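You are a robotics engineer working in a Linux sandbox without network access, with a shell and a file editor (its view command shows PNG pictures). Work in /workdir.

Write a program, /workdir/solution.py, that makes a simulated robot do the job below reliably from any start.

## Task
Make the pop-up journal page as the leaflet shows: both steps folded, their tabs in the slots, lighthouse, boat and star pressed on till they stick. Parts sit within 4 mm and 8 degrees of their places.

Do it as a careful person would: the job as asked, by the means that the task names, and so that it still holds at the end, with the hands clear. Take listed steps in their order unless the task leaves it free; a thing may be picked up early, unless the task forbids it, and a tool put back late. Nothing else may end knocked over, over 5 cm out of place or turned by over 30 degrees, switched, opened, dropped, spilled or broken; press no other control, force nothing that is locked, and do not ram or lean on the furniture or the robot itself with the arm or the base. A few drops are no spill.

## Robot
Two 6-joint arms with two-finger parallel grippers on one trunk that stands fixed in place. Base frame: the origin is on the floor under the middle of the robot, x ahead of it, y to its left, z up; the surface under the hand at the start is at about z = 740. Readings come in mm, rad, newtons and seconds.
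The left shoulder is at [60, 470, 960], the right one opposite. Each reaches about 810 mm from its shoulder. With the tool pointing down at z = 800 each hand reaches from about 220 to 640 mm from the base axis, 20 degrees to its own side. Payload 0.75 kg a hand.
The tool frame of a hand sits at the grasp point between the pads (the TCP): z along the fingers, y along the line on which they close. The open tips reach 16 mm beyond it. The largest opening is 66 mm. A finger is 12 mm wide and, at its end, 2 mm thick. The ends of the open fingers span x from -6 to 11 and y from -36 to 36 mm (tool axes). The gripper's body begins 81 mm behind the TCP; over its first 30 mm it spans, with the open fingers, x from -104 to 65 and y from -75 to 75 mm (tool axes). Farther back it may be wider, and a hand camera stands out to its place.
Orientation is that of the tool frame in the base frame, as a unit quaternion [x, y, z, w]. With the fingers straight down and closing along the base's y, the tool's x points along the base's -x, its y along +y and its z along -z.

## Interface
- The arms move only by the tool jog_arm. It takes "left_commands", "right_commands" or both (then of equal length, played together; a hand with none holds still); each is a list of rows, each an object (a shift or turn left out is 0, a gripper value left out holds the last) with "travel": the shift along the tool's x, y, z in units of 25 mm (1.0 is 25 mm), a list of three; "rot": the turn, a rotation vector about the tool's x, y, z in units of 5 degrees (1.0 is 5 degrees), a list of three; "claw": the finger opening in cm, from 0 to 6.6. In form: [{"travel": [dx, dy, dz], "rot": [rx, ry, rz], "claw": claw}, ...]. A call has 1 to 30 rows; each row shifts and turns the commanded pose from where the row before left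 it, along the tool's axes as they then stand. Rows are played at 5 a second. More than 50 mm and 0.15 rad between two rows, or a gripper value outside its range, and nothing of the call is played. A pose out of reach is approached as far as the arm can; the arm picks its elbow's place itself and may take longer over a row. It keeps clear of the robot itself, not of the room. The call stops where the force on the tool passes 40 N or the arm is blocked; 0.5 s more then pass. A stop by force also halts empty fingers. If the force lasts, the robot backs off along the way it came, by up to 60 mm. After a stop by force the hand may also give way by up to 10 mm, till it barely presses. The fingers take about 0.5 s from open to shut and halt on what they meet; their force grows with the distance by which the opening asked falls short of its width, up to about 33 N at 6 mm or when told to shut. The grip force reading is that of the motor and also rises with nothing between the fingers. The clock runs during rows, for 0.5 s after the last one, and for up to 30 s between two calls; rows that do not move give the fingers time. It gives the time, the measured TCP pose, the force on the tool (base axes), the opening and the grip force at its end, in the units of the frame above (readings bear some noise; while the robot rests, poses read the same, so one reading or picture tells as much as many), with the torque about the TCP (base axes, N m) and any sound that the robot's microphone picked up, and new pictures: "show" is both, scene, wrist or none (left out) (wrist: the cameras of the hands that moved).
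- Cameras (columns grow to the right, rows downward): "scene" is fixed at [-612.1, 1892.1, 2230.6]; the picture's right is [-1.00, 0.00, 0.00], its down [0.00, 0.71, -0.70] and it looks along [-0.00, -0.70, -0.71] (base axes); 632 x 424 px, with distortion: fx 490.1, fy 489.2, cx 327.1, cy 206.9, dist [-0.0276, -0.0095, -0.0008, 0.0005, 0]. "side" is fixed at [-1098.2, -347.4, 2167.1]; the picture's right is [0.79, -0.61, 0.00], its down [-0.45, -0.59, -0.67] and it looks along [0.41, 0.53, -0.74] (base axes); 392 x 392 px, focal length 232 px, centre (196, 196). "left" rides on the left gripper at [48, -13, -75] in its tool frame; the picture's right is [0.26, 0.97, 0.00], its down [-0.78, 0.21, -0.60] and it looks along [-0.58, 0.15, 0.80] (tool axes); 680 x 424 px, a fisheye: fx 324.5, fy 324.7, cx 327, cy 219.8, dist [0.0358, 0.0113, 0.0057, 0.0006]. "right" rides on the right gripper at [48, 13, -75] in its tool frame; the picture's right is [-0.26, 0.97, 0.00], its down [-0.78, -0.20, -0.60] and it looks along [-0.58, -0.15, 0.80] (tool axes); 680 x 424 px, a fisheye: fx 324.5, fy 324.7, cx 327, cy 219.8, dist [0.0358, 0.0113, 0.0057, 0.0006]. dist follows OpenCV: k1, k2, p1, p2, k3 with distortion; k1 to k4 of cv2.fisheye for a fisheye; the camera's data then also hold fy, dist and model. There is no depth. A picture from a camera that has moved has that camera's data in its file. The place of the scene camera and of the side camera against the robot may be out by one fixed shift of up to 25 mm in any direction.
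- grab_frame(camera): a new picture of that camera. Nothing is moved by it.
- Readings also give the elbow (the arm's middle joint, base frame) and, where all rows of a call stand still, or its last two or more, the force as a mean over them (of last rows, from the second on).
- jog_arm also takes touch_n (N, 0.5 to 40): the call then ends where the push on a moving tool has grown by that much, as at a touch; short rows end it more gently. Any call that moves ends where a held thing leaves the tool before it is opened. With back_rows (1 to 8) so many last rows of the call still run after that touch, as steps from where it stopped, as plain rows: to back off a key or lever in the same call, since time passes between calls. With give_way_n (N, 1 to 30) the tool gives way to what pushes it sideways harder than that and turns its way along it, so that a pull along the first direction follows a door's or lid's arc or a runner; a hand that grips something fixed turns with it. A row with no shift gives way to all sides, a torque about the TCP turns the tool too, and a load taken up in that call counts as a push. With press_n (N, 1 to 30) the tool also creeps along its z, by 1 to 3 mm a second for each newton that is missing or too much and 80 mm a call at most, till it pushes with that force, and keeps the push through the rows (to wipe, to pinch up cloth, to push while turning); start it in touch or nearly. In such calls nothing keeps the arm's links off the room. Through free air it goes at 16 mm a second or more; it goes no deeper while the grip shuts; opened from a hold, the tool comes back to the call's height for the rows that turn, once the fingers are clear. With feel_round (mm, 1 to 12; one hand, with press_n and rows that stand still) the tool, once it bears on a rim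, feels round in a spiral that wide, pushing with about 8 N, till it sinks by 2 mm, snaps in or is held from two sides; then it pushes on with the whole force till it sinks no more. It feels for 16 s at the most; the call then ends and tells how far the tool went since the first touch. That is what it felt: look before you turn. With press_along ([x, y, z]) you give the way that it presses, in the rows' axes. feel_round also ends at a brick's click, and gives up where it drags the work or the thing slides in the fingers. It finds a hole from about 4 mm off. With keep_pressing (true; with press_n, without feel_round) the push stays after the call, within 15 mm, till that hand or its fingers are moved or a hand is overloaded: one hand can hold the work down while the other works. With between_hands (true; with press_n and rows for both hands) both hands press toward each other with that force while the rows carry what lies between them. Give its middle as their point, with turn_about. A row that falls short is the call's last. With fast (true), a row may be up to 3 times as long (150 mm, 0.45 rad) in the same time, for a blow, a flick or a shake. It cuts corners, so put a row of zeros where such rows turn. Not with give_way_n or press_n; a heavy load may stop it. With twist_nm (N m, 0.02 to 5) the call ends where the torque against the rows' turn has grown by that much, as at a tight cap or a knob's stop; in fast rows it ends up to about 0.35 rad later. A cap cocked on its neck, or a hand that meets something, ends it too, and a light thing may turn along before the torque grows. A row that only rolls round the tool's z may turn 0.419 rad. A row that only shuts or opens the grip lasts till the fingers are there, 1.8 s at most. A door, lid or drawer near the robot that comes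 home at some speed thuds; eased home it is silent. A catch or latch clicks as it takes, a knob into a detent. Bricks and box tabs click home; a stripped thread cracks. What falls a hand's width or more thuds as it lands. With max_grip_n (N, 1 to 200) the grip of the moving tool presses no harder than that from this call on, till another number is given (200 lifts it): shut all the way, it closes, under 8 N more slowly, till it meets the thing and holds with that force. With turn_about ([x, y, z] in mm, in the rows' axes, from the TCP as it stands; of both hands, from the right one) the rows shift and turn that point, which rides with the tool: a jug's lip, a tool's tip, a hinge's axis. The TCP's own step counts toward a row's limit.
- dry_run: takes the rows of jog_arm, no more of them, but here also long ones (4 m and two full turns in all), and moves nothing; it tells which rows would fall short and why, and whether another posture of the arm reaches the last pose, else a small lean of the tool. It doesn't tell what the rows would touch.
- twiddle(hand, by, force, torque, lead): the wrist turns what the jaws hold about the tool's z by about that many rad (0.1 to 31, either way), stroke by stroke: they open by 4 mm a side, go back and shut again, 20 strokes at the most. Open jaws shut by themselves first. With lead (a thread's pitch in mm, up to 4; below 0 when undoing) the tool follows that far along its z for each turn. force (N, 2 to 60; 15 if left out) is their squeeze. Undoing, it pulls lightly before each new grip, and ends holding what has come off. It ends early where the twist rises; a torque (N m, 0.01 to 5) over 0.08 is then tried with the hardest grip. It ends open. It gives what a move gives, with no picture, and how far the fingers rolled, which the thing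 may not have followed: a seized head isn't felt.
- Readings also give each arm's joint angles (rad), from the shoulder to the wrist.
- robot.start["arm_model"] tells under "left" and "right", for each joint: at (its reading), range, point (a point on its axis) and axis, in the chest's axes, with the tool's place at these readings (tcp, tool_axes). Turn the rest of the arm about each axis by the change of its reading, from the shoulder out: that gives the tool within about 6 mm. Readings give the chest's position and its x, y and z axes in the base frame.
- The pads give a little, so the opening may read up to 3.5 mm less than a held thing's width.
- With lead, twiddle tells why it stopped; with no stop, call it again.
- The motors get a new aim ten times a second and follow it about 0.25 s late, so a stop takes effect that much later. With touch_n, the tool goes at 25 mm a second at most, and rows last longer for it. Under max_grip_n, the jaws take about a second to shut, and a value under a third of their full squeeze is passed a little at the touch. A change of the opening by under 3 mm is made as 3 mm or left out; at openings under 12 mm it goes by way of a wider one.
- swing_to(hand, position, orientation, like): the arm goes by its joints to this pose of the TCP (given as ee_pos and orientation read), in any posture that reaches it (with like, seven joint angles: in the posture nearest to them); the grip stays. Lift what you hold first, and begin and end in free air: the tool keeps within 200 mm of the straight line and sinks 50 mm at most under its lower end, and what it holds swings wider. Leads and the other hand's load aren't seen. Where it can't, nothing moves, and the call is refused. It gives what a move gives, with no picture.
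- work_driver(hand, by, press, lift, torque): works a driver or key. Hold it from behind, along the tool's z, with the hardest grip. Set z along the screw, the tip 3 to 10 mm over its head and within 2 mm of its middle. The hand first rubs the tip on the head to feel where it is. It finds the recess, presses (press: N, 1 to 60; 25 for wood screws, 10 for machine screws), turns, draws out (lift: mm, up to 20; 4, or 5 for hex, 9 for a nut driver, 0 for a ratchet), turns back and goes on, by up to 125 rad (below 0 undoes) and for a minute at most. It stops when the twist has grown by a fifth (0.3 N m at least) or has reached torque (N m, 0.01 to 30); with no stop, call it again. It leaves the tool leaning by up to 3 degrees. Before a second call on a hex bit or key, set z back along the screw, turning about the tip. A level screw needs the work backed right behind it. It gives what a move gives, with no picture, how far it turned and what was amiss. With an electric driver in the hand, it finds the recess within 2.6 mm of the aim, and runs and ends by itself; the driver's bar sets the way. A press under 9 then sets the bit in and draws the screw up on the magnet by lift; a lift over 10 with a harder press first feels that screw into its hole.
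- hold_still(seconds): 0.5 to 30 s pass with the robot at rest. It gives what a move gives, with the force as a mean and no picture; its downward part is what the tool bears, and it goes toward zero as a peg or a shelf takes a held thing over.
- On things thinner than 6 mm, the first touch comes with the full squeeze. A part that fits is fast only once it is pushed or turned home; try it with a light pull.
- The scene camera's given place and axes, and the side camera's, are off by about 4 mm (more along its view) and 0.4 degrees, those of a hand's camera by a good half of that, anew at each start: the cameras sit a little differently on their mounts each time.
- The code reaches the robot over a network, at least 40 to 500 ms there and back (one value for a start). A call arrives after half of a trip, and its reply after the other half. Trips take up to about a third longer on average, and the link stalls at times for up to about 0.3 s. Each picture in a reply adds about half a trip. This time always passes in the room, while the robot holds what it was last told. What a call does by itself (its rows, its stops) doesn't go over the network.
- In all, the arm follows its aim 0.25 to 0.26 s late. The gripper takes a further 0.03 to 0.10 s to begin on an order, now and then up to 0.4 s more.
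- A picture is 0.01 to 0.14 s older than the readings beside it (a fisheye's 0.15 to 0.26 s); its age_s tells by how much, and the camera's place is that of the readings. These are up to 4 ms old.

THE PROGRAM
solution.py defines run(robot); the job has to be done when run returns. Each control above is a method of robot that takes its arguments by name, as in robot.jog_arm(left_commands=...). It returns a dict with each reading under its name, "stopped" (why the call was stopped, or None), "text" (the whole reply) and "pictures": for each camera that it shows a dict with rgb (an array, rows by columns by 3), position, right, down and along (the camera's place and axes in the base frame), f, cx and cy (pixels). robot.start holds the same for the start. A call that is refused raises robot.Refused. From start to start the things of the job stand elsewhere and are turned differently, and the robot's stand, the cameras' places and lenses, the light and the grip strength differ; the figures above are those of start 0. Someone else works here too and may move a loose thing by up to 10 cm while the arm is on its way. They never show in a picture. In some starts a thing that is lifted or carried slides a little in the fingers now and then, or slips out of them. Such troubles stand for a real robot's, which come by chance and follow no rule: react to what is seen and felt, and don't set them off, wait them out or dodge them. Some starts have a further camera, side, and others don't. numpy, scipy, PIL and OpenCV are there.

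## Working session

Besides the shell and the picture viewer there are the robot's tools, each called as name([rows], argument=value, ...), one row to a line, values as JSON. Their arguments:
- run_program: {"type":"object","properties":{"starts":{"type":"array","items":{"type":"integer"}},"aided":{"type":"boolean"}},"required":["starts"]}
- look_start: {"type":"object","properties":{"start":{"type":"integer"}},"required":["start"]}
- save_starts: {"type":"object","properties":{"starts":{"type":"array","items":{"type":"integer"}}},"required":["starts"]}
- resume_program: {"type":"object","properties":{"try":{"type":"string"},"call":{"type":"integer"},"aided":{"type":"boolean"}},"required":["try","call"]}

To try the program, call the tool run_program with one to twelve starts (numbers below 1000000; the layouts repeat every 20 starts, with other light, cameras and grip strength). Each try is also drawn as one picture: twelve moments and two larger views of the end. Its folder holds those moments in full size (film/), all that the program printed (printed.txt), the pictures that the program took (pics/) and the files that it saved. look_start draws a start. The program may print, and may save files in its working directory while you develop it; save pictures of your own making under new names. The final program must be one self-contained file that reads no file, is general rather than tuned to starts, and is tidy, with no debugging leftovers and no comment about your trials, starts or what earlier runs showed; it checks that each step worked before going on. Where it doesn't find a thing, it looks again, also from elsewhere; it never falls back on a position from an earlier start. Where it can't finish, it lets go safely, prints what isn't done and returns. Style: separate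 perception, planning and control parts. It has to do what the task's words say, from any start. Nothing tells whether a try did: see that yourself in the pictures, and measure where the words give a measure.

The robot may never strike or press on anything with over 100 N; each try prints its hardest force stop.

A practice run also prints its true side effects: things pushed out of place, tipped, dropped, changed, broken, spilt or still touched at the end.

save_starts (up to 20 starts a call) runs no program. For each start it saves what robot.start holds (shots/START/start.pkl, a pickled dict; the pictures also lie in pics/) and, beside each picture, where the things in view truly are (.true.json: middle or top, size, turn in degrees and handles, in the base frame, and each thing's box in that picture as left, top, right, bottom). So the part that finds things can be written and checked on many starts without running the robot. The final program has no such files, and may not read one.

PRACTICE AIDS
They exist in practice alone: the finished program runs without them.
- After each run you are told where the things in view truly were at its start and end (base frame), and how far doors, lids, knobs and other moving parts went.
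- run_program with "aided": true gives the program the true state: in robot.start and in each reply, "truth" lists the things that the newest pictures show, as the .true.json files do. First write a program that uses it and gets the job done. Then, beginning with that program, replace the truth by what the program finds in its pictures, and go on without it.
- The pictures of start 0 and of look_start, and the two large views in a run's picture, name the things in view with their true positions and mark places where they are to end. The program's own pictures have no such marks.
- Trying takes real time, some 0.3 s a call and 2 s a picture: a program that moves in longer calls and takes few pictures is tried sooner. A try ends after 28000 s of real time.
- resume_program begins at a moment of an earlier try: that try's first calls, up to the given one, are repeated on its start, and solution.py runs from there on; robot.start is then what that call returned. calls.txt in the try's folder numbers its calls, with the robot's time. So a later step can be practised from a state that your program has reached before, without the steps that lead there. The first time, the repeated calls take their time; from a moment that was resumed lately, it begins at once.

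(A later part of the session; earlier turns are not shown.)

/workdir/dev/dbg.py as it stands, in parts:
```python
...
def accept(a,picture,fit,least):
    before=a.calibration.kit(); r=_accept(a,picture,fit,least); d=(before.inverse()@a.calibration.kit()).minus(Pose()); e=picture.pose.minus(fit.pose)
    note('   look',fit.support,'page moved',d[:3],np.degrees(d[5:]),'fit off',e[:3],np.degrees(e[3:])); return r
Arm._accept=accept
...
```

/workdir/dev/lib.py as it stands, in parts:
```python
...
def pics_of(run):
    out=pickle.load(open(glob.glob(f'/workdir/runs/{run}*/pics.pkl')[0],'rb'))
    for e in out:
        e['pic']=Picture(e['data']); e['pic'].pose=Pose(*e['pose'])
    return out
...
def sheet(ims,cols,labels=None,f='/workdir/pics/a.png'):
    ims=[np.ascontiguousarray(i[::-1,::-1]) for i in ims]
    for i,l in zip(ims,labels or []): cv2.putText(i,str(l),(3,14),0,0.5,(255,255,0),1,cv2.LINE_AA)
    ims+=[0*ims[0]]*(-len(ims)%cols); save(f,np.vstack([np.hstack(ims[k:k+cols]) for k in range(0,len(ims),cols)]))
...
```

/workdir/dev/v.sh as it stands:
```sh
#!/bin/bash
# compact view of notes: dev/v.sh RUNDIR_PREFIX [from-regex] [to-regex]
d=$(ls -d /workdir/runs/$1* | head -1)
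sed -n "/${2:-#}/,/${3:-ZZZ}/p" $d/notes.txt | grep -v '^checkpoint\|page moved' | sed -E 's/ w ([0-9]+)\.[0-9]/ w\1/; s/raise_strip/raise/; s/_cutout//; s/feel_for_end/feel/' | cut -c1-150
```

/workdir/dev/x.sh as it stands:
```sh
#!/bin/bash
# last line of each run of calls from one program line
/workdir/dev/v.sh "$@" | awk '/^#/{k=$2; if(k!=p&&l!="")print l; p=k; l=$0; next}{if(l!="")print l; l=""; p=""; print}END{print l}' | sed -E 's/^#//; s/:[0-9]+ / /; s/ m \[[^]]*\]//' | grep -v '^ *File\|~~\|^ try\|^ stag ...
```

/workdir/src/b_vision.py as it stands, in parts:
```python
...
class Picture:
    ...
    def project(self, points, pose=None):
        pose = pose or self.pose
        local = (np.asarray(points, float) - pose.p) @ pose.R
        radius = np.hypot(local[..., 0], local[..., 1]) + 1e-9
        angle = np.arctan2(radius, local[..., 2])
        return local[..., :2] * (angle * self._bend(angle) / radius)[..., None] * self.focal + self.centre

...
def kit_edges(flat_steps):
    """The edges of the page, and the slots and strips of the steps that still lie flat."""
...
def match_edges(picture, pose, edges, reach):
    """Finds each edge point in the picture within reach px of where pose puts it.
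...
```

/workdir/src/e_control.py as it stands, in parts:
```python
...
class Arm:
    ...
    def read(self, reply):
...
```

run_program(starts=[1,2,3,4,6,9], aided=true)

```text
start 1: the program ran to its end; ended at 540 s after 292 calls; force stops 0; side effects: popup page is still touched; picture: runs/054_start1/film.png
truly, at the start (base frame, mm): gummed lighthouse cutout middle [302.0, 250.0, 796.0], turned -90.0 degrees; gummed boat cutout middle [300.0, -190.0, 783.0], turned -90.0 degrees; gummed paper star middle [400.0, 250.0, 779.0], turned -90.0 degrees; pop-up page low step back middle [341.0, -22.0, 750.0], turned to 0.1 degrees (shut 90.0, open 0.0); pop-up page middle [252.0, 30.0, 750.0], turned -90.0 degrees; pop-up page low step top middle [386.0, -22.0, 750.0], turned to 0.0 degrees (shut 90.0, open 0.0); pop-up project board middle [330.0, 30.0, 759.0], turned -90.0 degrees; pop-up page tall step back middle [348.0, 88.0, 750.0], turned to 0.1 degrees (shut 90.0, open 0.0); pop-up page low step face middle [431.0, -22.0, 750.0], turned to 0.0 degrees (shut 90.0, open 0.0); pop-up page tall step top middle [393.0, 88.0, 750.0], turned to 0.0 degrees (shut 90.0, open 0.0); pop-up page tall step face middle [438.0, 88.0, 750.0], turned to 0.0 degrees (shut 90.0, open 0.0); cotton cloth middle [498.0, 569.0, 759.0], its own corners [[569.0, 681.0, 755.0], [473.0, 645.0, 741.0], [364.0, 637.0, 741.0], [544.0, 463.0, 741.0]], 31% lying open; pop-up leaflet middle [605.0, 30.0, 873.0], turned -90.0 degrees
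truly, at the end (base frame, mm): gummed lighthouse cutout middle [248.0, 59.0, 752.0], turned -86.0 degrees; gummed boat cutout middle [304.0, -20.0, 785.0], turned -84.0 degrees; gummed paper star middle [402.0, 251.0, 779.0], turned -90.0 degrees; pop-up page tall step face middle [305.0, 92.0, 776.0], turned to 91.8 degrees (shut 90.0, open 0.0); pop-up page low step top middle [333.0, -16.0, 788.0], turned to 97.3 degrees (shut 90.0, open 0.0); pop-up page tall step top middle [323.0, 94.0, 802.0], turned to 89.3 degrees (shut 90.0, open 0.0); pop-up page low step face middle [305.0, -18.0, 770.0], turned to 84.0 degrees (shut 90.0, open 0.0); pop-up page low step back middle [356.0, -14.0, 769.0], turned to 82.0 degrees (shut 90.0, open 0.0); pop-up page middle [279.0, 32.0, 750.0], turned -85.0 degrees; pop-up page tall step back middle [343.0, 96.0, 776.0], turned to 91.1 degrees (shut 90.0, open 0.0); pop-up project board middle [332.0, 31.0, 759.0], turned -90.0 degrees; pop-up leaflet middle [605.0, 30.0, 873.0], turned -90.0 degrees
truly, parts that move: pop-up page low step back turns from 90 (shut) to 0 (open) degrees: 0.1 at the start, 0 to 88.7 on the way, 82 at the end; pop-up page low step top turns from 90 (shut) to 0 (open) degrees: 0 at the start, -0.1 to 112.6 on the way, 97.3 at the end; pop-up page tall step back turns from 90 (shut) to 0 (open) degrees: 0.1 at the start, 0 to 133.1 on the way, 91.1 at the end; pop-up page low step face turns from 90 (shut) to 0 (open) degrees: 0 at the start, -6.9 to 106.5 on the way, 84 at the end; pop-up page tall step top turns from 90 (shut) to 0 (open) degrees: 0 at the start, 0 to 105.5 on the way, 89.3 at the end; pop-up page tall step face turns from 90 (shut) to 0 (open) degrees: 0 at the start, 0 to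 95.6 on the way, 91.8 at the end
Trouble("the left arm was stopped: row 2 (row 2: the arm would meet the robot's body; short by 5.0 mm and 0.017 rad)")

start 2: the program ran to its end; ended at 4 s after 3 calls; force stops 0; side effects: none; picture: runs/054_start2/film.png
truly, at the start (base frame, mm): gummed lighthouse cutout middle [402.0, 250.0, 796.0], turned -90.0 degrees; gummed boat cutout middle [400.0, -190.0, 783.0], turned -90.0 degrees; gummed paper star middle [500.0, 250.0, 779.0], turned -90.0 degrees; pop-up page middle [352.0, 30.0, 750.0], turned -90.0 degrees; pop-up page low step back middle [441.0, -22.0, 750.0], turned to 0.1 degrees (shut 90.0, open 0.0); pop-up page low step top middle [486.0, -22.0, 750.0], turned to 0.0 degrees (shut 90.0, open 0.0); pop-up project board middle [430.0, 30.0, 759.0], turned -90.0 degrees; pop-up page low step face middle [531.0, -22.0, 750.0], turned to 0.0 degrees (shut 90.0, open 0.0); pop-up page tall step back middle [448.0, 88.0, 750.0], turned to 0.1 degrees (shut 90.0, open 0.0); pop-up page tall step top middle [493.0, 88.0, 750.0], turned to 0.0 degrees (shut 90.0, open 0.0); pop-up page tall step face middle [538.0, 88.0, 750.0], turned to 0.0 degrees (shut 90.0, open 0.0); pop-up leaflet middle [705.0, 30.0, 873.0], turned -90.0 degrees
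truly, at the end (base frame, mm): gummed lighthouse cutout middle [402.0, 250.0, 796.0], turned -90.0 degrees; gummed boat cutout middle [400.0, -190.0, 783.0], turned -90.0 degrees; gummed paper star middle [500.0, 250.0, 779.0], turned -90.0 degrees; pop-up page middle [352.0, 30.0, 750.0], turned -90.0 degrees; pop-up page low step back middle [441.0, -22.0, 750.0], turned to 0.1 degrees (shut 90.0, open 0.0); pop-up page low step top middle [486.0, -22.0, 750.0], turned to 0.0 degrees (shut 90.0, open 0.0); pop-up project board middle [430.0, 30.0, 759.0], turned -90.0 degrees; pop-up page low step face middle [531.0, -22.0, 750.0], turned to 0.0 degrees (shut 90.0, open 0.0); pop-up page tall step back middle [448.0, 88.0, 750.0], turned to 0.1 degrees (shut 90.0, open 0.0); pop-up page tall step top middle [493.0, 88.0, 750.0], turned to 0.0 degrees (shut 90.0, open 0.0); pop-up page tall step face middle [538.0, 88.0, 750.0], turned to 0.0 degrees (shut 90.0, open 0.0); cotton cloth middle [598.0, 569.0, 759.0], its own corners [[670.0, 681.0, 755.0], [573.0, 645.0, 741.0], [464.0, 637.0, 741.0], [644.0, 463.0, 741.0]], 31% lying open; pop-up leaflet middle [705.0, 30.0, 873.0], turned -90.0 degrees
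truly, parts that move: pop-up page low step back turns from 90 (shut) to 0 (open) degrees: 0.1 at the start, 0.1 to 0.1 on the way, 0.1 at the end; pop-up page low step top turns from 90 (shut) to 0 (open) degrees: 0 at the start, 0 to 0 on the way, 0 at the end; pop-up page low step face turns from 90 (shut) to 0 (open) degrees: 0 at the start, 0 to 0 on the way, 0 at the end; pop-up page tall step back turns from 90 (shut) to 0 (open) degrees: 0.1 at the start, 0.1 to 0.1 on the way, 0.1 at the end; pop-up page tall step top turns from 90 (shut) to 0 (open) degrees: 0 at the start, 0 to 0 on the way, 0 at the end; pop-up page tall step face turns from 90 (shut) to 0 (open) degrees: 0 at the start, 0 to 0 on the way, 0 at the end
Trouble("the right arm can't reach [ 60. -20. 200.]")

start 3: the program ran to its end; ended at 771 s after 425 calls; force stops 0; side effects: none; picture: runs/054_start3/film.png
truly, at the start (base frame, mm): gummed lighthouse cutout middle [302.0, 250.0, 796.0], turned -90.0 degrees; gummed boat cutout middle [300.0, -190.0, 783.0], turned -90.0 degrees; gummed paper star middle [400.0, 250.0, 779.0], turned -90.0 degrees; pop-up page low step back middle [341.0, -22.0, 750.0], turned to 0.1 degrees (shut 90.0, open 0.0); pop-up page low step top middle [386.0, -22.0, 750.0], turned to 0.0 degrees (shut 90.0, open 0.0); pop-up page low step face middle [431.0, -22.0, 750.0], turned to 0.0 degrees (shut 90.0, open 0.0); pop-up project board middle [330.0, 30.0, 759.0], turned -90.0 degrees; pop-up page middle [252.0, 30.0, 750.0], turned -90.0 degrees; pop-up page tall step back middle [348.0, 88.0, 750.0], turned to 0.1 degrees (shut 90.0, open 0.0); pop-up page tall step top middle [393.0, 88.0, 750.0], turned to 0.0 degrees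 (shut 90.0, open 0.0); pop-up page tall step face middle [438.0, 88.0, 750.0], turned to 0.0 degrees (shut 90.0, open 0.0); pop-up leaflet middle [610.0, 42.0, 873.0], turned -88.0 degrees
truly, at the end (base frame, mm): gummed lighthouse cutout middle [322.0, 60.0, 795.0], turned -89.0 degrees; gummed boat cutout middle [311.0, -20.0, 786.0], turned -90.0 degrees; gummed paper star middle [265.0, 94.0, 752.0], turned -90.0 degrees; pop-up page tall step top middle [345.0, 90.0, 802.0], turned to 89.7 degrees (shut 90.0, open 0.0); pop-up page low step top middle [339.0, -20.0, 788.0], turned to 90.3 degrees (shut 90.0, open 0.0); pop-up page tall step face middle [327.0, 90.0, 776.0], turned to 90.9 degrees (shut 90.0, open 0.0); pop-up page tall step back middle [364.0, 90.0, 776.0], turned to 90.4 degrees (shut 90.0, open 0.0); pop-up page low step face middle [314.0, -20.0, 770.0], turned to 91.0 degrees (shut 90.0, open 0.0); cotton cloth middle [498.0, 569.0, 759.0], its own corners [[569.0, 681.0, 755.0], [473.0, 645.0, 741.0], [364.0, 637.0, 741.0], [544.0, 463.0, 741.0]], 31% lying open; pop-up page low step back middle [365.0, -20.0, 769.0], turned to 89.4 degrees (shut 90.0, open 0.0); pop-up project board middle [332.0, 30.0, 759.0], turned -90.0 degrees; pop-up page middle [295.0, 32.0, 750.0], turned -90.0 degrees
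truly, parts that move: pop-up page low step back turns from 90 (shut) to 0 (open) degrees: 0.1 at the start, 0 to 89.5 on the way, 89.4 at the end; pop-up page low step top turns from 90 (shut) to 0 (open) degrees: 0 at the start, 0 to 112.8 on the way, 90.3 at the end; pop-up page low step face turns from 90 (shut) to 0 (open) degrees: 0 at the start, -7.6 to 106.9 on the way, 91 at the end; pop-up page tall step back turns from 90 (shut) to 0 (open) degrees: 0.1 at the start, 0 to 134.3 on the way, 90.4 at the end; pop-up page tall step top turns from 90 (shut) to 0 (open) degrees: 0 at the start, 0 to 104.4 on the way, 89.7 at the end; pop-up page tall step face turns from 90 (shut) to 0 (open) degrees: 0 at the start, 0 to 94.3 on the way, 90.9 at the end

start 4: the program ran to its end; ended at 780 s after 370 calls; force stops 0; side effects: none; picture: runs/054_start4/film.png
truly, at the start (base frame, mm): gummed lighthouse cutout middle [302.0, 250.0, 796.0], turned -90.0 degrees; gummed boat cutout middle [300.0, -190.0, 783.0], turned -90.0 degrees; gummed paper star middle [400.0, 250.0, 779.0], turned -90.0 degrees; pop-up page low step back middle [341.0, -22.0, 750.0], turned to 0.1 degrees (shut 90.0, open 0.0); pop-up page low step top middle [386.0, -22.0, 750.0], turned to 0.0 degrees (shut 90.0, open 0.0); pop-up page low step face middle [431.0, -22.0, 750.0], turned to 0.0 degrees (shut 90.0, open 0.0); pop-up project board middle [330.0, 30.0, 759.0], turned -90.0 degrees; pop-up page middle [252.0, 30.0, 750.0], turned -90.0 degrees; pop-up page tall step back middle [348.0, 88.0, 750.0], turned to 0.1 degrees (shut 90.0, open 0.0); pop-up page tall step top middle [393.0, 88.0, 750.0], turned to 0.0 degrees (shut 90.0, open 0.0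); pop-up page tall step face middle [438.0, 88.0, 750.0], turned to 0.0 degrees (shut 90.0, open 0.0); pop-up leaflet middle [613.0, 23.0, 873.0], turned -88.0 degrees; cotton cloth middle [498.0, 569.0, 759.0], its own corners [[569.0, 681.0, 755.0], [473.0, 645.0, 741.0], [364.0, 637.0, 741.0], [544.0, 463.0, 741.0]], 31% lying open
truly, at the end (base frame, mm): gummed lighthouse cutout middle [331.0, 92.0, 799.0], turned -90.0 degrees; gummed boat cutout middle [319.0, -18.0, 786.0], turned -90.0 degrees; gummed paper star middle [271.0, 95.0, 752.0], turned -90.0 degrees; pop-up page tall step top middle [352.0, 91.0, 802.0], turned to 88.7 degrees (shut 90.0, open 0.0); pop-up page low step top middle [347.0, -19.0, 788.0], turned to 90.8 degrees (shut 90.0, open 0.0); cotton cloth middle [498.0, 569.0, 759.0], its own corners [[569.0, 681.0, 755.0], [473.0, 645.0, 741.0], [364.0, 637.0, 741.0], [544.0, 463.0, 741.0]], 31% lying open; pop-up page tall step face middle [334.0, 91.0, 776.0], turned to 92.0 degrees (shut 90.0, open 0.0); pop-up page tall step back middle [371.0, 91.0, 776.0], turned to 91.5 degrees (shut 90.0, open 0.0); pop-up page low step face middle [322.0, -19.0, 769.0], turned to 90.5 degrees (shut 90.0, open 0.0); pop-up page low step back middle [373.0, -19.0, 769.0], turned to 89.2 degrees (shut 90.0, open 0.0); pop-up page middle [302.0, 33.0, 750.0], turned -90.0 degrees; pop-up project board middle [332.0, 30.0, 759.0], turned -90.0 degrees
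truly, parts that move: pop-up page low step back turns from 90 (shut) to 0 (open) degrees: 0.1 at the start, 0 to 89.4 on the way, 89.2 at the end; pop-up page low step top turns from 90 (shut) to 0 (open) degrees: 0 at the start, -0.1 to 112.8 on the way, 90.8 at the end; pop-up page low step face turns from 90 (shut) to 0 (open) degrees: 0 at the start, -7.3 to 110.8 on the way, 90.5 at the end; pop-up page tall step back turns from 90 (shut) to 0 (open) degrees: 0.1 at the start, 0 to 134.3 on the way, 91.5 at the end; pop-up page tall step top turns from 90 (shut) to 0 (open) degrees: 0 at the start, 0 to 108.9 on the way, 88.7 at the end; pop-up page tall step face turns from 90 (shut) to 0 (open) degrees: 0 at the start, 0 to 94 on the way, 92 at the end

start 6: the program ran to its end; ended at 359 s after 170 calls; force stops 0; side effects: popup page is still touched; picture: runs/054_start6/film.png
truly, at the start (base frame, mm): gummed lighthouse cutout middle [352.0, 200.0, 796.0], turned -90.0 degrees; gummed boat cutout middle [350.0, -240.0, 783.0], turned -90.0 degrees; gummed paper star middle [450.0, 200.0, 779.0], turned -90.0 degrees; pop-up page low step back middle [391.0, -72.0, 750.0], turned to 0.1 degrees (shut 90.0, open 0.0); pop-up page middle [302.0, -20.0, 750.0], turned -90.0 degrees; pop-up page low step top middle [436.0, -72.0, 750.0], turned to 0.0 degrees (shut 90.0, open 0.0); pop-up project board middle [380.0, -20.0, 759.0], turned -90.0 degrees; pop-up page tall step back middle [398.0, 38.0, 750.0], turned to 0.1 degrees (shut 90.0, open 0.0); pop-up page low step face middle [481.0, -72.0, 750.0], turned to 0.0 degrees (shut 90.0, open 0.0); pop-up page tall step top middle [443.0, 38.0, 750.0], turned to 0.0 degrees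 (shut 90.0, open 0.0); pop-up page tall step face middle [488.0, 38.0, 750.0], turned to 0.0 degrees (shut 90.0, open 0.0); pop-up leaflet middle [655.0, -20.0, 873.0], turned -90.0 degrees
truly, at the end (base frame, mm): gummed lighthouse cutout middle [355.0, 200.0, 796.0], turned -90.0 degrees; gummed boat cutout middle [351.0, -240.0, 783.0], turned -90.0 degrees; gummed paper star middle [451.0, 200.0, 779.0], turned -90.0 degrees; pop-up page tall step face middle [337.0, 38.0, 777.0], turned to 88.7 degrees (shut 90.0, open 0.0); pop-up page tall step top middle [357.0, 38.0, 802.0], turned to 91.0 degrees (shut 90.0, open 0.0); pop-up page tall step back middle [375.0, 37.0, 776.0], turned to 87.3 degrees (shut 90.0, open 0.0); pop-up page middle [304.0, -20.0, 750.0], turned -90.0 degrees; pop-up page low step face middle [319.0, -72.0, 813.0], turned to -2.2 degrees (shut 90.0, open 0.0); pop-up page low step top middle [360.0, -72.0, 796.0], turned to 85.2 degrees (shut 90.0, open 0.0); pop-up project board middle [381.0, -20.0, 759.0], turned -90.0 degrees; pop-up page low step back middle [379.0, -73.0, 768.0], turned to 73.3 degrees (shut 90.0, open 0.0); pop-up leaflet middle [655.0, -20.0, 873.0], turned -90.0 degrees
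truly, parts that move: pop-up page low step back turns from 90 (shut) to 0 (open) degrees: 0.1 at the start, 0 to 86 on the way, 73.3 at the end; pop-up page low step top turns from 90 (shut) to 0 (open) degrees: 0 at the start, 0 to 141.5 on the way, 85.2 at the end; pop-up page tall step back turns from 90 (shut) to 0 (open) degrees: 0.1 at the start, 0 to 135.2 on the way, 87.3 at the end; pop-up page low step face turns from 90 (shut) to 0 (open) degrees: 0 at the start, -27.1 to 106.7 on the way, -2.2 at the end; pop-up page tall step top turns from 90 (shut) to 0 (open) degrees: 0 at the start, 0 to 108.4 on the way, 91 at the end; pop-up page tall step face turns from 90 (shut) to 0 (open) degrees: 0 at the start, -0.5 to 95 on the way, 88.7 at the end
Trouble('not latched')

start 9: the program ran to its end; ended at 28 s after 14 calls; force stops 0; side effects: none; picture: runs/054_start9/film.png
truly, at the start (base frame, mm): gummed lighthouse cutout middle [302.0, 150.0, 796.0], turned -90.0 degrees; gummed boat cutout middle [300.0, -290.0, 783.0], turned -90.0 degrees; gummed paper star middle [400.0, 150.0, 779.0], turned -90.0 degrees; pop-up page low step back middle [341.0, -122.0, 750.0], turned to 0.1 degrees (shut 90.0, open 0.0); pop-up page low step top middle [386.0, -122.0, 750.0], turned to 0.0 degrees (shut 90.0, open 0.0); pop-up page low step face middle [431.0, -122.0, 750.0], turned to 0.0 degrees (shut 90.0, open 0.0); pop-up page tall step back middle [348.0, -12.0, 750.0], turned to 0.1 degrees (shut 90.0, open 0.0); pop-up page tall step top middle [393.0, -12.0, 750.0], turned to 0.0 degrees (shut 90.0, open 0.0); pop-up project board middle [330.0, -70.0, 759.0], turned -90.0 degrees; pop-up page middle [252.0, -70.0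, 750.0], turned -90.0 degrees; pop-up page tall step face middle [438.0, -12.0, 750.0], turned to 0.0 degrees (shut 90.0, open 0.0); pop-up leaflet middle [608.0, -65.0, 873.0], turned -90.0 degrees
truly, at the end (base frame, mm): gummed lighthouse cutout middle [302.0, 150.0, 796.0], turned -90.0 degrees; gummed boat cutout middle [300.0, -290.0, 783.0], turned -90.0 degrees; gummed paper star middle [400.0, 150.0, 779.0], turned -90.0 degrees; pop-up page tall step back middle [348.0, -12.0, 750.0], turned to 0.1 degrees (shut 90.0, open 0.0); pop-up page low step back middle [341.0, -122.0, 750.0], turned to 0.1 degrees (shut 90.0, open 0.0); cotton cloth middle [498.0, 469.0, 759.0], its own corners [[570.0, 581.0, 755.0], [473.0, 545.0, 741.0], [364.0, 537.0, 741.0], [544.0, 363.0, 741.0]], 31% lying open; pop-up page tall step top middle [393.0, -12.0, 750.0], turned to 0.0 degrees (shut 90.0, open 0.0); pop-up page low step top middle [386.0, -122.0, 750.0], turned to 0.0 degrees (shut 90.0, open 0.0); pop-up page tall step face middle [438.0, -12.0, 750.0], turned to 0.0 degrees (shut 90.0, open 0.0); pop-up page low step face middle [431.0, -122.0, 750.0], turned to 0.0 degrees (shut 90.0, open 0.0); pop-up page middle [252.0, -70.0, 750.0], turned -90.0 degrees; pop-up project board middle [330.0, -70.0, 759.0], turned -90.0 degrees
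truly, parts that move: pop-up page low step back turns from 90 (shut) to 0 (open) degrees: 0.1 at the start, 0.1 to 0.1 on the way, 0.1 at the end; pop-up page low step top turns from 90 (shut) to 0 (open) degrees: 0 at the start, 0 to 0 on the way, 0 at the end; pop-up page low step face turns from 90 (shut) to 0 (open) degrees: 0 at the start, 0 to 0 on the way, 0 at the end; pop-up page tall step back turns from 90 (shut) to 0 (open) degrees: 0.1 at the start, 0.1 to 0.1 on the way, 0.1 at the end; pop-up page tall step top turns from 90 (shut) to 0 (open) degrees: 0 at the start, 0 to 0 on the way, 0 at the end; pop-up page tall step face turns from 90 (shut) to 0 (open) degrees: 0 at the start, 0 to 0 on the way, 0 at the end
Trouble("the left arm can't reach [ 60.  20. 200.]")
```

```bash
cd /workdir; cat > dev/s.sh <<'E'
#!/bin/bash
# key lines of a run: dev/s.sh 054_start3
d=/workdir/runs/$1
grep -n 'SEE\|STOP\|Trouble\|shape' $d/notes.txt | grep -v 'File\|raise ' | awk -F: '{sub(/^[0-9]+:/,""); print}' | sed -E 's/ m \[[^]]*\]//; s/:[0-9]+ / /; s/ w [0-9.]+//' | awk '/shape/{l=$0; next}{if(l!="")print l; l=""; print}END{if(l!="")print l}' | cut -c1-130
E
chmod +x dev/s.sh; for s in 1 3 4; do echo == $s; dev/x.sh 054_start$s place_cutout.lh XX >/dev/null; dev/x.sh 054_start$s 'find' 'press_cutout.lh' | grep -v ' hold\| unhold' | cut -c1-105 | head -38; done
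```

```text
== 1
206 find l [-22 220 101] w65 pg276,30,3 [36.4 219.4 -1.6] yaw -3.0 tilt 85 [90 88 93]
207 find l [-22 220 101] w65 pg276,30,3 [36.4 219.4 -1.6] yaw -3.0 tilt 85 [90 88 93]
SEE cutout [46.1 216.2 0.2] -2.3 sh 0.83 err [9.6 -3.2 1.8] 0.7
210 take l [47 218 106] w29 pg276,30,3 [36.4 219.4 -1.6] yaw -3.0 tilt 85 [90 88 93]
211 take l [48 218 72] w29 pg276,30,3 [36.4 219.4 -1.6] yaw -3.0 tilt 85 [90 88 93]
213 take l [47 216 73] w29 pg276,30,3 [36.4 219.4 -1.6] yaw -3.0 tilt 85 [90 88 93]
214 take l [45 217 73] w1 pg276,30,3 [36.9 219.4 -1.8] yaw -3.0 tilt 88 [90 88 93]
215 take l [45 217 73] w1 pg276,30,3 [36.7 219.4 -1.8] yaw -3.0 tilt 89 [90 88 93]
216 take l [49 217 97] w0 pg276,30,3 [41.5 219.1 23.2] yaw -2.0 tilt 90 [90 88 93]
218 place l [21 58 131] w0 pg276,30,3 [10.7 59.4 57.3] yaw 0.0 tilt 87 [90 88 93]
219 place l [21 58 131] w0 pg276,30,3 [10.7 59.4 57.3] yaw 0.0 tilt 87 [90 88 93]
220 aim l [25 57 80] w0 pg276,30,3 [19.9 40.8 5.3] yaw 0.0 tilt 86 [90 88 93]
221 aim l [25 57 80] w0 pg276,30,3 [19.9 40.8 6.3] yaw 0.0 tilt 86 [90 88 93]
SEE held [20.9 69 9.2] 0.7 sh 0.92 err [1 28.2 2.9] 0.7
222 aim l [26 56 77] w0 pg276,30,3 [21.1 29.8 3.3] yaw -1.0 tilt 87 [90 88 93]
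223 aim l [26 56 77] w0 pg276,30,3 [21.1 28.9 3.3] yaw -1.0 tilt 87 [90 88 93]
SEE held [21.7 56 7.5] 0.0 sh 0.85 err [0.6 27.2 4.3] 1.0
224 stand l [27 55 75] w0 pg276,30,3 [21.4 30.8 0.3] yaw -1.0 tilt 86 [90 88 92]
227 stand l [29 54 74] w0 pg276,30,3 [24.3 29.6 0.3] yaw 0.0 tilt 86 [90 88 92]
228 stand l [31 55 75] w1 pg276,30,3 [25.3 29.5 0.3] yaw 0.0 tilt 86 [90 88 92]
229 stand l [30 59 66] w7 pg276,30,3 [24.7 29.5 0.5] yaw 0.0 tilt 84 [90 88 92]
230 stand l [29 60 58] w7 pg276,30,3 [24.7 29.5 0.5] yaw 0.0 tilt 84 [90 88 92]
231 stand l [29 62 57] w23 pg276,30,3 [24.7 29.5 0.5] yaw 0.0 tilt 84 [90 88 92]
232 stand l [32 59 109] w23 pg276,30,3 [24.7 29.5 0.5] yaw 0.0 tilt 84 [90 88 92]
233 press l [49 62 105] w60 pg276,30,3 [24.7 29.5 0.5] yaw 0.0 tilt 84 [90 88 92]
242 press l [52 35 106] w60 pg276,31,3 [24.7 29.5 0.5] yaw 0.0 tilt 84 [90 88 92]
243 press l [48 61 56] w60 pg276,31,3 [24.7 29.5 0.5] yaw 0.0 tilt 84 [90 88 92]
244 press l [48 59 60] w60 pg277,31,3 [24.7 29.5 0.5] yaw 0.0 tilt 84 [90 88 92]
245 press l [48 61 24] w60 pg277,31,3 [24.7 29.5 0.5] yaw 0.0 tilt 84 [90 88 92]
246 press l [50 62 24] w38 pg276,32,3 [19.5 29.5 1.2] yaw 0.0 tilt 180 [92 89 92]
247 press l [50 62 24] w38 pg276,32,3 [19.5 29.5 1.2] yaw 0.0 tilt 180 [92 89 92]
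248 press l [50 62 24] w38 pg276,32,3 [19.5 29.5 1.2] yaw 0.0 tilt 180 [91 89 92]
249 press l [51 62 24] w38 pg277,32,3 [18.5 29.5 1.2] yaw 0.0 tilt 180 [91 89 92]
250 press l [51 60 25] w59 pg277,32,3 [18.5 29.5 1.2] yaw 0.0 tilt 180 [91 89 92]
251 press l [49 58 117] w59 pg277,32,3 [19.5 29.5 1.2] yaw 0.0 tilt 180 [91 89 92]
259 find r [-55 -218 103] w65 pg277,32,3 [13.4 -222 -1.8] yaw -3.0 tilt 90 [82 97 84]
260 find r [-56 -218 103] w65 pg277,32,3 [13.4 -222 -1.8] yaw -3.0 tilt 90 [82 97 84]
SEE cutout [7.8 -218.1 -1.3] -3.1 sh 0.91 err [-5.6 3.9 0.5] -0.1
== 3
204 find l [-48 223 100] w65 pg284,30,1 [19.7 219.7 -1.6] yaw -1.0 tilt 85 [90 89 92]
205 find l [-48 223 100] w65 pg284,30,1 [19.7 219.7 -1.6] yaw -1.0 tilt 85 [90 89 92]
SEE cutout [19.1 220.2 -0 ] 0.2 sh 0.79 err [-0.6 0.5 1.6] 1.2
208 take l [19 222 106] w29 pg284,30,1 [19.7 219.7 -1.6] yaw -1.0 tilt 85 [90 89 92]
209 take l [20 221 71] w29 pg284,30,1 [19.7 219.7 -1.6] yaw -1.0 tilt 85 [90 89 92]
212 take l [21 220 71] w29 pg284,30,1 [19.7 219.7 -1.6] yaw -1.0 tilt 85 [90 89 92]
213 take l [21 220 73] w1 pg284,30,1 [20.6 219.7 -1.7] yaw -1.0 tilt 86 [90 89 92]
214 take l [21 219 73] w1 pg284,30,1 [20.6 219.7 -1.7] yaw -1.0 tilt 86 [90 89 92]
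215 take l [22 219 97] w1 pg284,30,1 [26.8 219.6 22.2] yaw -1.0 tilt 90 [90 89 92]
218 place l [20 57 130] w1 pg284,30,1 [15.9 56.7 55.4] yaw -1.0 tilt 85 [90 89 92]
219 place l [20 57 130] w1 pg284,30,1 [15.9 56.7 55.4] yaw -1.0 tilt 85 [90 89 92]
220 aim l [30 58 78] w1 pg284,30,1 [23.6 41.6 3.4] yaw -1.0 tilt 85 [90 89 92]
222 aim l [27 58 78] w1 pg284,30,1 [21.5 42.6 4.3] yaw -1.0 tilt 86 [90 89 92]
223 aim l [27 58 78] w1 pg284,30,1 [21.5 41.6 4.3] yaw -1.0 tilt 86 [90 89 92]
SEE held [20.8 72.1 7.2] -0.1 sh 0.7 err [-0.7 30.5 2.8] 0.9
224 aim l [28 55 78] w1 pg284,30,1 [23.2 27.6 4.3] yaw -1.0 tilt 86 [90 89 92]
225 aim l [26 55 77] w1 pg284,30,1 [20.4 26.6 2.4] yaw -1.0 tilt 85 [90 89 92]
226 aim l [26 55 76] w1 pg284,30,1 [19.4 26.7 2.4] yaw -1.0 tilt 85 [90 89 92]
SEE held [20.4 54.5 6.5] 0.2 sh 0.66 err [1 27.8 4.1] 1.2
227 aim l [26 54 76] w1 pg284,30,1 [19.4 30.7 2.4] yaw -1.0 tilt 85 [90 89 92]
229 aim l [25 54 77] w1 pg284,30,1 [19.4 30.7 2.4] yaw -1.0 tilt 85 [90 89 92]
SEE held [19.7 58.2 8.1] -0.3 sh 0.69 err [0.3 27.6 5.8] 0.7
230 stand l [32 54 74] w1 pg284,30,1 [25.4 29.6 0.4] yaw -1.0 tilt 85 [90 89 92]
232 stand l [32 54 74] w1 pg284,29,1 [26.3 30.5 0.3] yaw 0.0 tilt 86 [90 89 92]
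233 stand l [33 54 75] w1 pg284,29,1 [26.4 30.5 0.4] yaw -1.0 tilt 85 [90 89 92]
234 stand l [31 56 64] w8 pg284,29,1 [19.8 29 -0.1] yaw 18.0 tilt 80 [89 89 92]
235 stand l [28 58 54] w6 pg284,29,1 [14.2 29.4 0.6] yaw 1.0 tilt 76 [89 89 92]
236 stand l [27 57 53] w24 pg292,30,-1 [12.4 27.8 -0.2] yaw 3.0 tilt 75 [90 89 92]
237 stand l [30 54 105] w24 pg292,30,-1 [10.7 28.2 0.3] yaw 1.0 tilt 69 [90 89 92]
238 press l [48 60 104] w59 pg292,30,-1 [10.7 28.2 0.3] yaw 1.0 tilt 69 [90 89 92]
249 press l [40 39 105] w59 pg293,30,-1 [10.7 28.2 0.3] yaw 1.0 tilt 69 [90 89 92]
250 press l [46 59 58] w59 pg293,30,-1 [10.7 28.2 0.3] yaw 1.0 tilt 69 [90 89 92]
251 press l [51 58 60] w59 pg293,30,-1 [10.7 28.2 0.3] yaw 1.0 tilt 69 [90 89 92]
252 press l [48 61 22] w59 pg293,30,-1 [10.7 28.2 0.3] yaw 1.0 tilt 69 [90 89 92]
253 press l [49 62 22] w38 pg292,31,0 [10.2 27.7 0.3] yaw 1.0 tilt 69 [91 90 91]
254 press l [50 62 22] w38 pg292,31,0 [10.2 27.7 0.3] yaw 1.0 tilt 69 [91 90 91]
255 press l [50 62 21] w38 pg292,31,0 [10.4 27.7 0.6] yaw 1.0 tilt 68 [91 90 91]
256 press l [51 62 21] w38 pg293,30,-1 [8.9 29.2 0.6] yaw 1.0 tilt 68 [91 90 91]
== 4
200 find l [-60 219 102] w66 pg298,30,0 [2.9 220 -1.6] yaw 0.0 tilt 85 [90 88 92]
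201 find l [-60 219 102] w66 pg298,30,0 [2.9 220 -1.6] yaw 0.0 tilt 85 [90 88 92]
SEE cutout [7.2 216.4 0 ] 1.4 sh 0.9 err [4.3 -3.6 1.7] 1.4
204 take l [7 218 107] w30 pg298,30,0 [2.9 220 -1.6] yaw 0.0 tilt 85 [90 88 92]
205 take l [8 217 70] w30 pg298,30,0 [2.9 220 -1.6] yaw 0.0 tilt 85 [90 88 92]
206 take l [9 217 73] w30 pg298,30,0 [2.9 220 -1.6] yaw 0.0 tilt 85 [90 88 92]
207 take l [7 215 73] w1 pg298,30,0 [2.5 220 -1.7] yaw 1.0 tilt 87 [90 88 92]
208 take l [7 215 73] w1 pg298,30,0 [2.5 219 -1.7] yaw 1.0 tilt 87 [90 88 92]
209 take l [7 214 97] w1 pg298,30,0 [7 218 22.2] yaw 1.0 tilt 90 [90 88 92]
211 place l [21 59 132] w1 pg298,30,0 [14.7 62 56.3] yaw 0.0 tilt 86 [90 88 92]
212 place l [21 58 132] w1 pg298,30,0 [14.7 62 56.3] yaw 0.0 tilt 86 [90 88 92]
213 aim l [26 59 78] w1 pg298,30,0 [19.7 60 2.3] yaw 0.0 tilt 86 [90 88 92]
214 aim l [26 57 80] w1 pg298,30,0 [19.9 59 5.4] yaw 0.0 tilt 85 [90 88 92]
215 aim l [27 57 81] w1 pg298,30,0 [19.9 59 5.4] yaw 0.0 tilt 85 [90 88 92]
SEE held [20.3 58.2 8.3] -0.2 sh 0.86 err [0.4 -0.8 3 ] -0.2
216 stand l [31 56 75] w1 pg298,30,0 [25.7 58 0.3] yaw 0.0 tilt 86 [90 88 92]
217 stand l [32 56 75] w1 pg298,30,0 [25.9 58 0.4] yaw 0.0 tilt 85 [90 88 92]
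218 stand l [32 56 75] w6 pg298,30,0 [21.7 58.3 0.8] yaw -2.0 tilt 81 [90 88 92]
219 stand l [30 59 61] w6 pg298,30,0 [20.8 59.3 -0.1] yaw -2.0 tilt 80 [90 88 92]
220 stand l [31 58 60] w24 pg298,30,0 [20.8 59.1 -0.1] yaw -1.0 tilt 80 [90 88 92]
221 stand l [33 56 112] w24 pg298,30,0 [20.8 59.1 -0.1] yaw -1.0 tilt 80 [90 88 92]
222 press l [49 59 106] w60 pg298,30,0 [20.8 59.1 -0.1] yaw -1.0 tilt 80 [90 88 92]
231 press l [52 58 107] w60 pg298,31,0 [20.8 58.3 0.9] yaw -2.0 tilt 80 [90 88 92]
232 press l [48 60 58] w60 pg298,31,0 [21.8 59.3 -0.1] yaw -2.0 tilt 80 [90 88 92]
233 press l [50 58 60] w60 pg299,31,0 [20.8 59.3 -0.1] yaw -2.0 tilt 80 [90 88 92]
234 press l [48 59 25] w60 pg299,31,0 [20.8 59.3 -0.1] yaw -2.0 tilt 80 [90 88 92]
235 press l [50 60 25] w40 pg299,31,0 [31.5 60 1.3] yaw 0.0 tilt 93 [92 89 92]
236 press l [50 60 25] w40 pg299,31,0 [31.5 60 1.3] yaw 0.0 tilt 93 [92 89 92]
237 press l [50 60 25] w40 pg299,32,0 [31.5 59 1.3] yaw 0.0 tilt 93 [92 89 92]
238 press l [50 60 25] w40 pg299,32,0 [31.5 59 1.3] yaw -1.0 tilt 93 [92 89 92]
239 press l [50 60 25] w59 pg299,32,0 [31.5 59 1.3] yaw -1.0 tilt 93 [92 89 92]
240 press l [50 60 115] w59 pg300,32,0 [31.5 59 1.3] yaw -1.0 tilt 93 [92 89 92]
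248 find r [-67 -221 103] w65 pg299,32,0 [3 -222 -1.8] yaw 0.0 tilt 90 [88 91 90]
249 find r [-67 -222 103] w65 pg299,32,0 [3 -222 -1.8] yaw 0.0 tilt 90 [88 91 90]
SEE cutout [-0.9 -218 -1.5] -0.1 sh 0.91 err [-3.9 4 0.3] -0.1
252 take r [-1 -219 89] w29 pg299,32,0 [3 -222 -1.8] yaw 0.0 tilt 90 [88 91 90]
253 take r [1 -220 55] w29 pg299,32,0 [3 -222 -1.8] yaw 0.0 tilt 90 [88 91 90]
256 take r [1 -218 56] w29 pg299,32,0 [3 -222 -1.8] yaw 0.0 tilt 90 [88 91 90]
```

```bash
cd /workdir && for s in 1 3 4; do grep -B1 'page moved' runs/054_start$s/notes.txt | grep -v '^--' | cut -c1-110 | sed 's/ m \[.*//; s/page moved//' | paste - - | sed -n '9,24p' | cut -c1-120; echo; done; cat > /tmp/u.py <<'E'
exec(open('/workdir/dev/lib.py').read())
ims=[];lab=[]
for r,n in(('054_start1',219),('054_start1',221),('054_start3',219),('054_start3',223)):
    e={e['n']:e for e in pics_of(r)}[n]; pic=e['pic']; im=pic.rgb.astype(np.uint8).copy()
    E=kit_edges([]); found,px,nm=match_edges(pic,pic.pose,E,2.5)
    for f,p in zip(found,pic.project(np.array(E.points))): cv2.circle(im,tuple(map(int,p)),2,(255,0,0) if f else (255,255,0),-1)
    ims.append(im); lab.append(f'{r} {n}')
sheet(ims,2,lab)
E
python3 /tmp/u.py
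```

```text
#28 hold:81 r [2 -55 71]	 look 272  [-2 0.7 -2.2] [0.1] fit off [-0 -0 -0.1] [0.1 -0 -0 ]
#36 raise_strip:141 l [150 70 78]	 look 191  [0.8 0.6 -0.1] [0.1] fit off [-0 0 -0.1] [-0 -0 -0]
#68 push_over:174 l [51 134 84]	 look 165  [0.8 2.2 -0.5] [0.9] fit off [0 0 -0.1] [0 0 0]
#76 push_over:174 l [49 133 83]	 look 149  [0.5 0.2 0.1] [0] fit off [-0.1 0 0 ] [-0 -0 0]
#97 l [50 134 84]	 look 173  [0.6 0.1 -0.1] [0.1] fit off [-0 0 -0.1] [-0 -0 0]
#113 draw_page:109 l [50 135 84]	 look 192  [-0.7 -0.1 0.1] [0.2] fit off [0.2 0 -0.1] [-0 0.1 -0 ]
#117 hold:81 l [-6 81 71]	 look 179  [0.5 0.6 -0.1] [0.1] fit off [-0 0.1 0.1] [-0 -0 0]
#124 raise_strip:141 r [134 -62 78]	 look 107  [-3 0.7 -0 ] [0] fit off [-0 -0 0] [0 0 0]
#157 push_over:174 r [51 -128 85]	 look 95  [0.2 -0.7 -0.3] [-0.9] fit off [-0.1 -0 -0.1] [0 -0 -0]
#182 r [50 -127 84]	 look 111  [0.4 0.2 -0 ] [-0.1] fit off [0 0 -0.1] [-0 0 0]
#202 draw_page:109 r [52 -130 86]	 look 127  [0.6 -0.3 -0.2] [3] fit off [-0.1 0 -0.1] [-0 -0.1 0 ]
#219 place_cutout:259 l [21 58 131]	 look 61  [1.7 -19.4 0.5] [-0.8] fit off [-1.4 -0.5 0.2] [0.1 -0.3 -0 ]
#221 aim_cutout:237 l [25 57 80]	 look 48  [1.7 -10.9 0.2] [0.4] fit off [-0.4 0.2 -0 ] [-0.1 -0.1 0.1]
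#223 aim_cutout:237 l [26 56 77]	 look 47  [0.6 2.5 -0.1] [0] fit off [-0.4 0.6 -0.1] [-0.1 -0.1 0 ]
#236 hold:81 r [-27 -88 72]	 look 165  [-2.7 30.8 -1.3] [0.2] fit off [-0.4 0 -0.2] [0.1 -0.1 -0 ]
#242 press_cutout:267 l [52 35 106]	 look 51  [5.6 -1.5 -0.1] [-0.1] fit off [-0.1 0.1 -0.1] [-0 -0 0]

#28 hold:81 r [3 -55 70]	 look 274  [1.7 -0.3 -1.5] [-0.3] fit off [-0 -0 -0.1] [0 -0 -0]
#36 raise_strip:141 l [150 70 77]	 look 180  [1 0.6 -0.3] [0.1] fit off [-0.1 0.1 -0.1] [-0 -0.1 -0 ]
#68 push_over:174 l [49 133 82]	 look 157  [-0.8 2 0.4] [0.9] fit off [-0.1 -0 0.2] [0.1 -0 0 ]
#76 push_over:174 l [50 132 84]	 look 145  [-0 -0.1 0.2] [-0] fit off [-0.1 -0 0.1] [0 -0.1 0 ]
#97 l [50 134 84]	 look 169  [-0 0.1 -0 ] [0] fit off [-0 -0 -0.1] [0 -0 0]
#114 draw_page:109 l [50 135 84]	 look 191  [-1.7 -2.4 0 ] [1.1] fit off [-0 -0 -0.1] [0 0 0]
#118 hold:81 l [-8 82 72]	 look 162  [1 0.6 0.4] [0.1] fit off [-0.1 0.2 -0.1] [-0.1 -0.1 0 ]
#127 raise_strip:141 r [135 -65 78]	 look 109  [1.8 -0.3 0.5] [-0.2] fit off [0 -0.1 -0.3] [0 -0 0]
#160 push_over:174 r [51 -127 86]	 look 96  [1.1 -1.5 -0.2] [-0.4] fit off [-0.2 -0 -0 ] [0 -0 -0]
#181 r [50 -128 84]	 look 108  [0.4 -0.2 -0.2] [-0.3] fit off [-0 0 -0.2] [0 -0 0]
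#200 draw_page:109 r [52 -128 81]	 look 123  [-1.3 0.5 0.1] [-0.9] fit off [0.1 -0 0.1] [0 0 0]
#219 place_cutout:259 l [20 57 130]	 look 59  [2 -14.7 0.2] [0.9] fit off [-0.8 -0 0.3] [0 -0.2 0 ]
#223 aim_cutout:237 l [27 58 78]	 look 46  [0.7 -12.5 0.6] [0.1] fit off [-0.8 0.1 -0.1] [-0.1 -0.2 0.1]
#226 aim_cutout:237 l [26 55 76]	 look 46  [-0.2 3.7 0.2] [-0] fit off [-0.4 0.9 0.1] [-0.1 -0.1 0 ]
#229 aim_cutout:237 l [25 54 77]	 look 45  [-0.3 -0.4 -0 ] [0.1] fit off [-0.5 0.3 -0.2] [-0.1 -0.1 0 ]
#241 hold:81 r [-28 -89 73]	 look 143  [6.6 23.6 -0.8] [-2.2] fit off [-0.2 0 -0.3] [0.1 -0.1 -0 ]

#28 hold:81 r [2 -57 71]	 look 278  [-1 1.1 -1.8] [-0] fit off [-0 -0 -0.1] [0.1 -0 -0 ]
#37 raise_strip:141 l [149 70 76]	 look 190  [0 0.3 -0 ] [0.1] fit off [0 0 -0.1] [-0 -0 -0]
#69 push_over:174 l [50 133 84]	 look 162  [0.4 1.4 -0.4] [0.9] fit off [-0.1 0 -0.1] [0 -0 0]
#77 push_over:174 l [49 134 85]	 look 161  [0.7 0.1 0.1] [0.1] fit off [-0.1 -0 0.1] [0 -0.1 0 ]
#98 l [49 134 84]	 look 173  [-0.2 0.1 0 ] [0] fit off [-0 -0 -0] [0 -0 0]
#114 draw_page:109 l [50 133 85]	 look 196  [-2.3 -1.5 0 ] [0.7] fit off [0 -0 -0.2] [0 0 -0]
#118 hold:81 l [-6 81 72]	 look 182  [0.4 0.1 0.2] [0] fit off [-0 0 0.1] [-0 -0 0]
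#125 raise_strip:141 r [136 -66 78]	 look 105  [0.1 1.1 0.6] [0.1] fit off [0.1 0 -0.2] [0 0 0]
#158 push_over:174 r [50 -127 85]	 look 95  [0.7 -1.3 -0.4] [-1.2] fit off [-0.2 -0.1 -0 ] [0 -0.1 -0 ]
#179 r [49 -127 84]	 look 104  [0.1 0.6 -0.5] [-0.1] fit off [-0.3 -0.1 -0.1] [0 -0.1 -0 ]
#196 draw_page:109 r [51 -129 84]	 look 123  [-1.1 0.1 0 ] [-0.8] fit off [0 0 -0] [0 0 0]
#212 place_cutout:259 l [21 58 132]	 look 72  [2.4 -1 -0 ] [0.1] fit off [-2 -0.2 0.3] [-0 -0.5 0 ]
#215 aim_cutout:237 l [27 57 81]	 look 58  [0.8 -0.1 -0 ] [0] fit off [-0.7 -0.1 0.3] [0 -0.2 0 ]
#225 hold:81 r [-26 -89 72]	 look 110  [-3.3 2.3 0.2] [-0.2] fit off [0 1.3 -0 ] [-0.1 -0 0.1]
#231 press_cutout:267 l [52 58 107]	 look 58  [4 -2 0] [0.1] fit off [-0.5 -0.1 -0.1] [-0 -0.1 0 ]
#263 place_cutout:259 r [9 -50 117]	 look 62  [-2.1 -0.1 0 ] [-0.3] fit off [-1.9 -0.1 0.1] [0.1 -0.5 -0 ]
```

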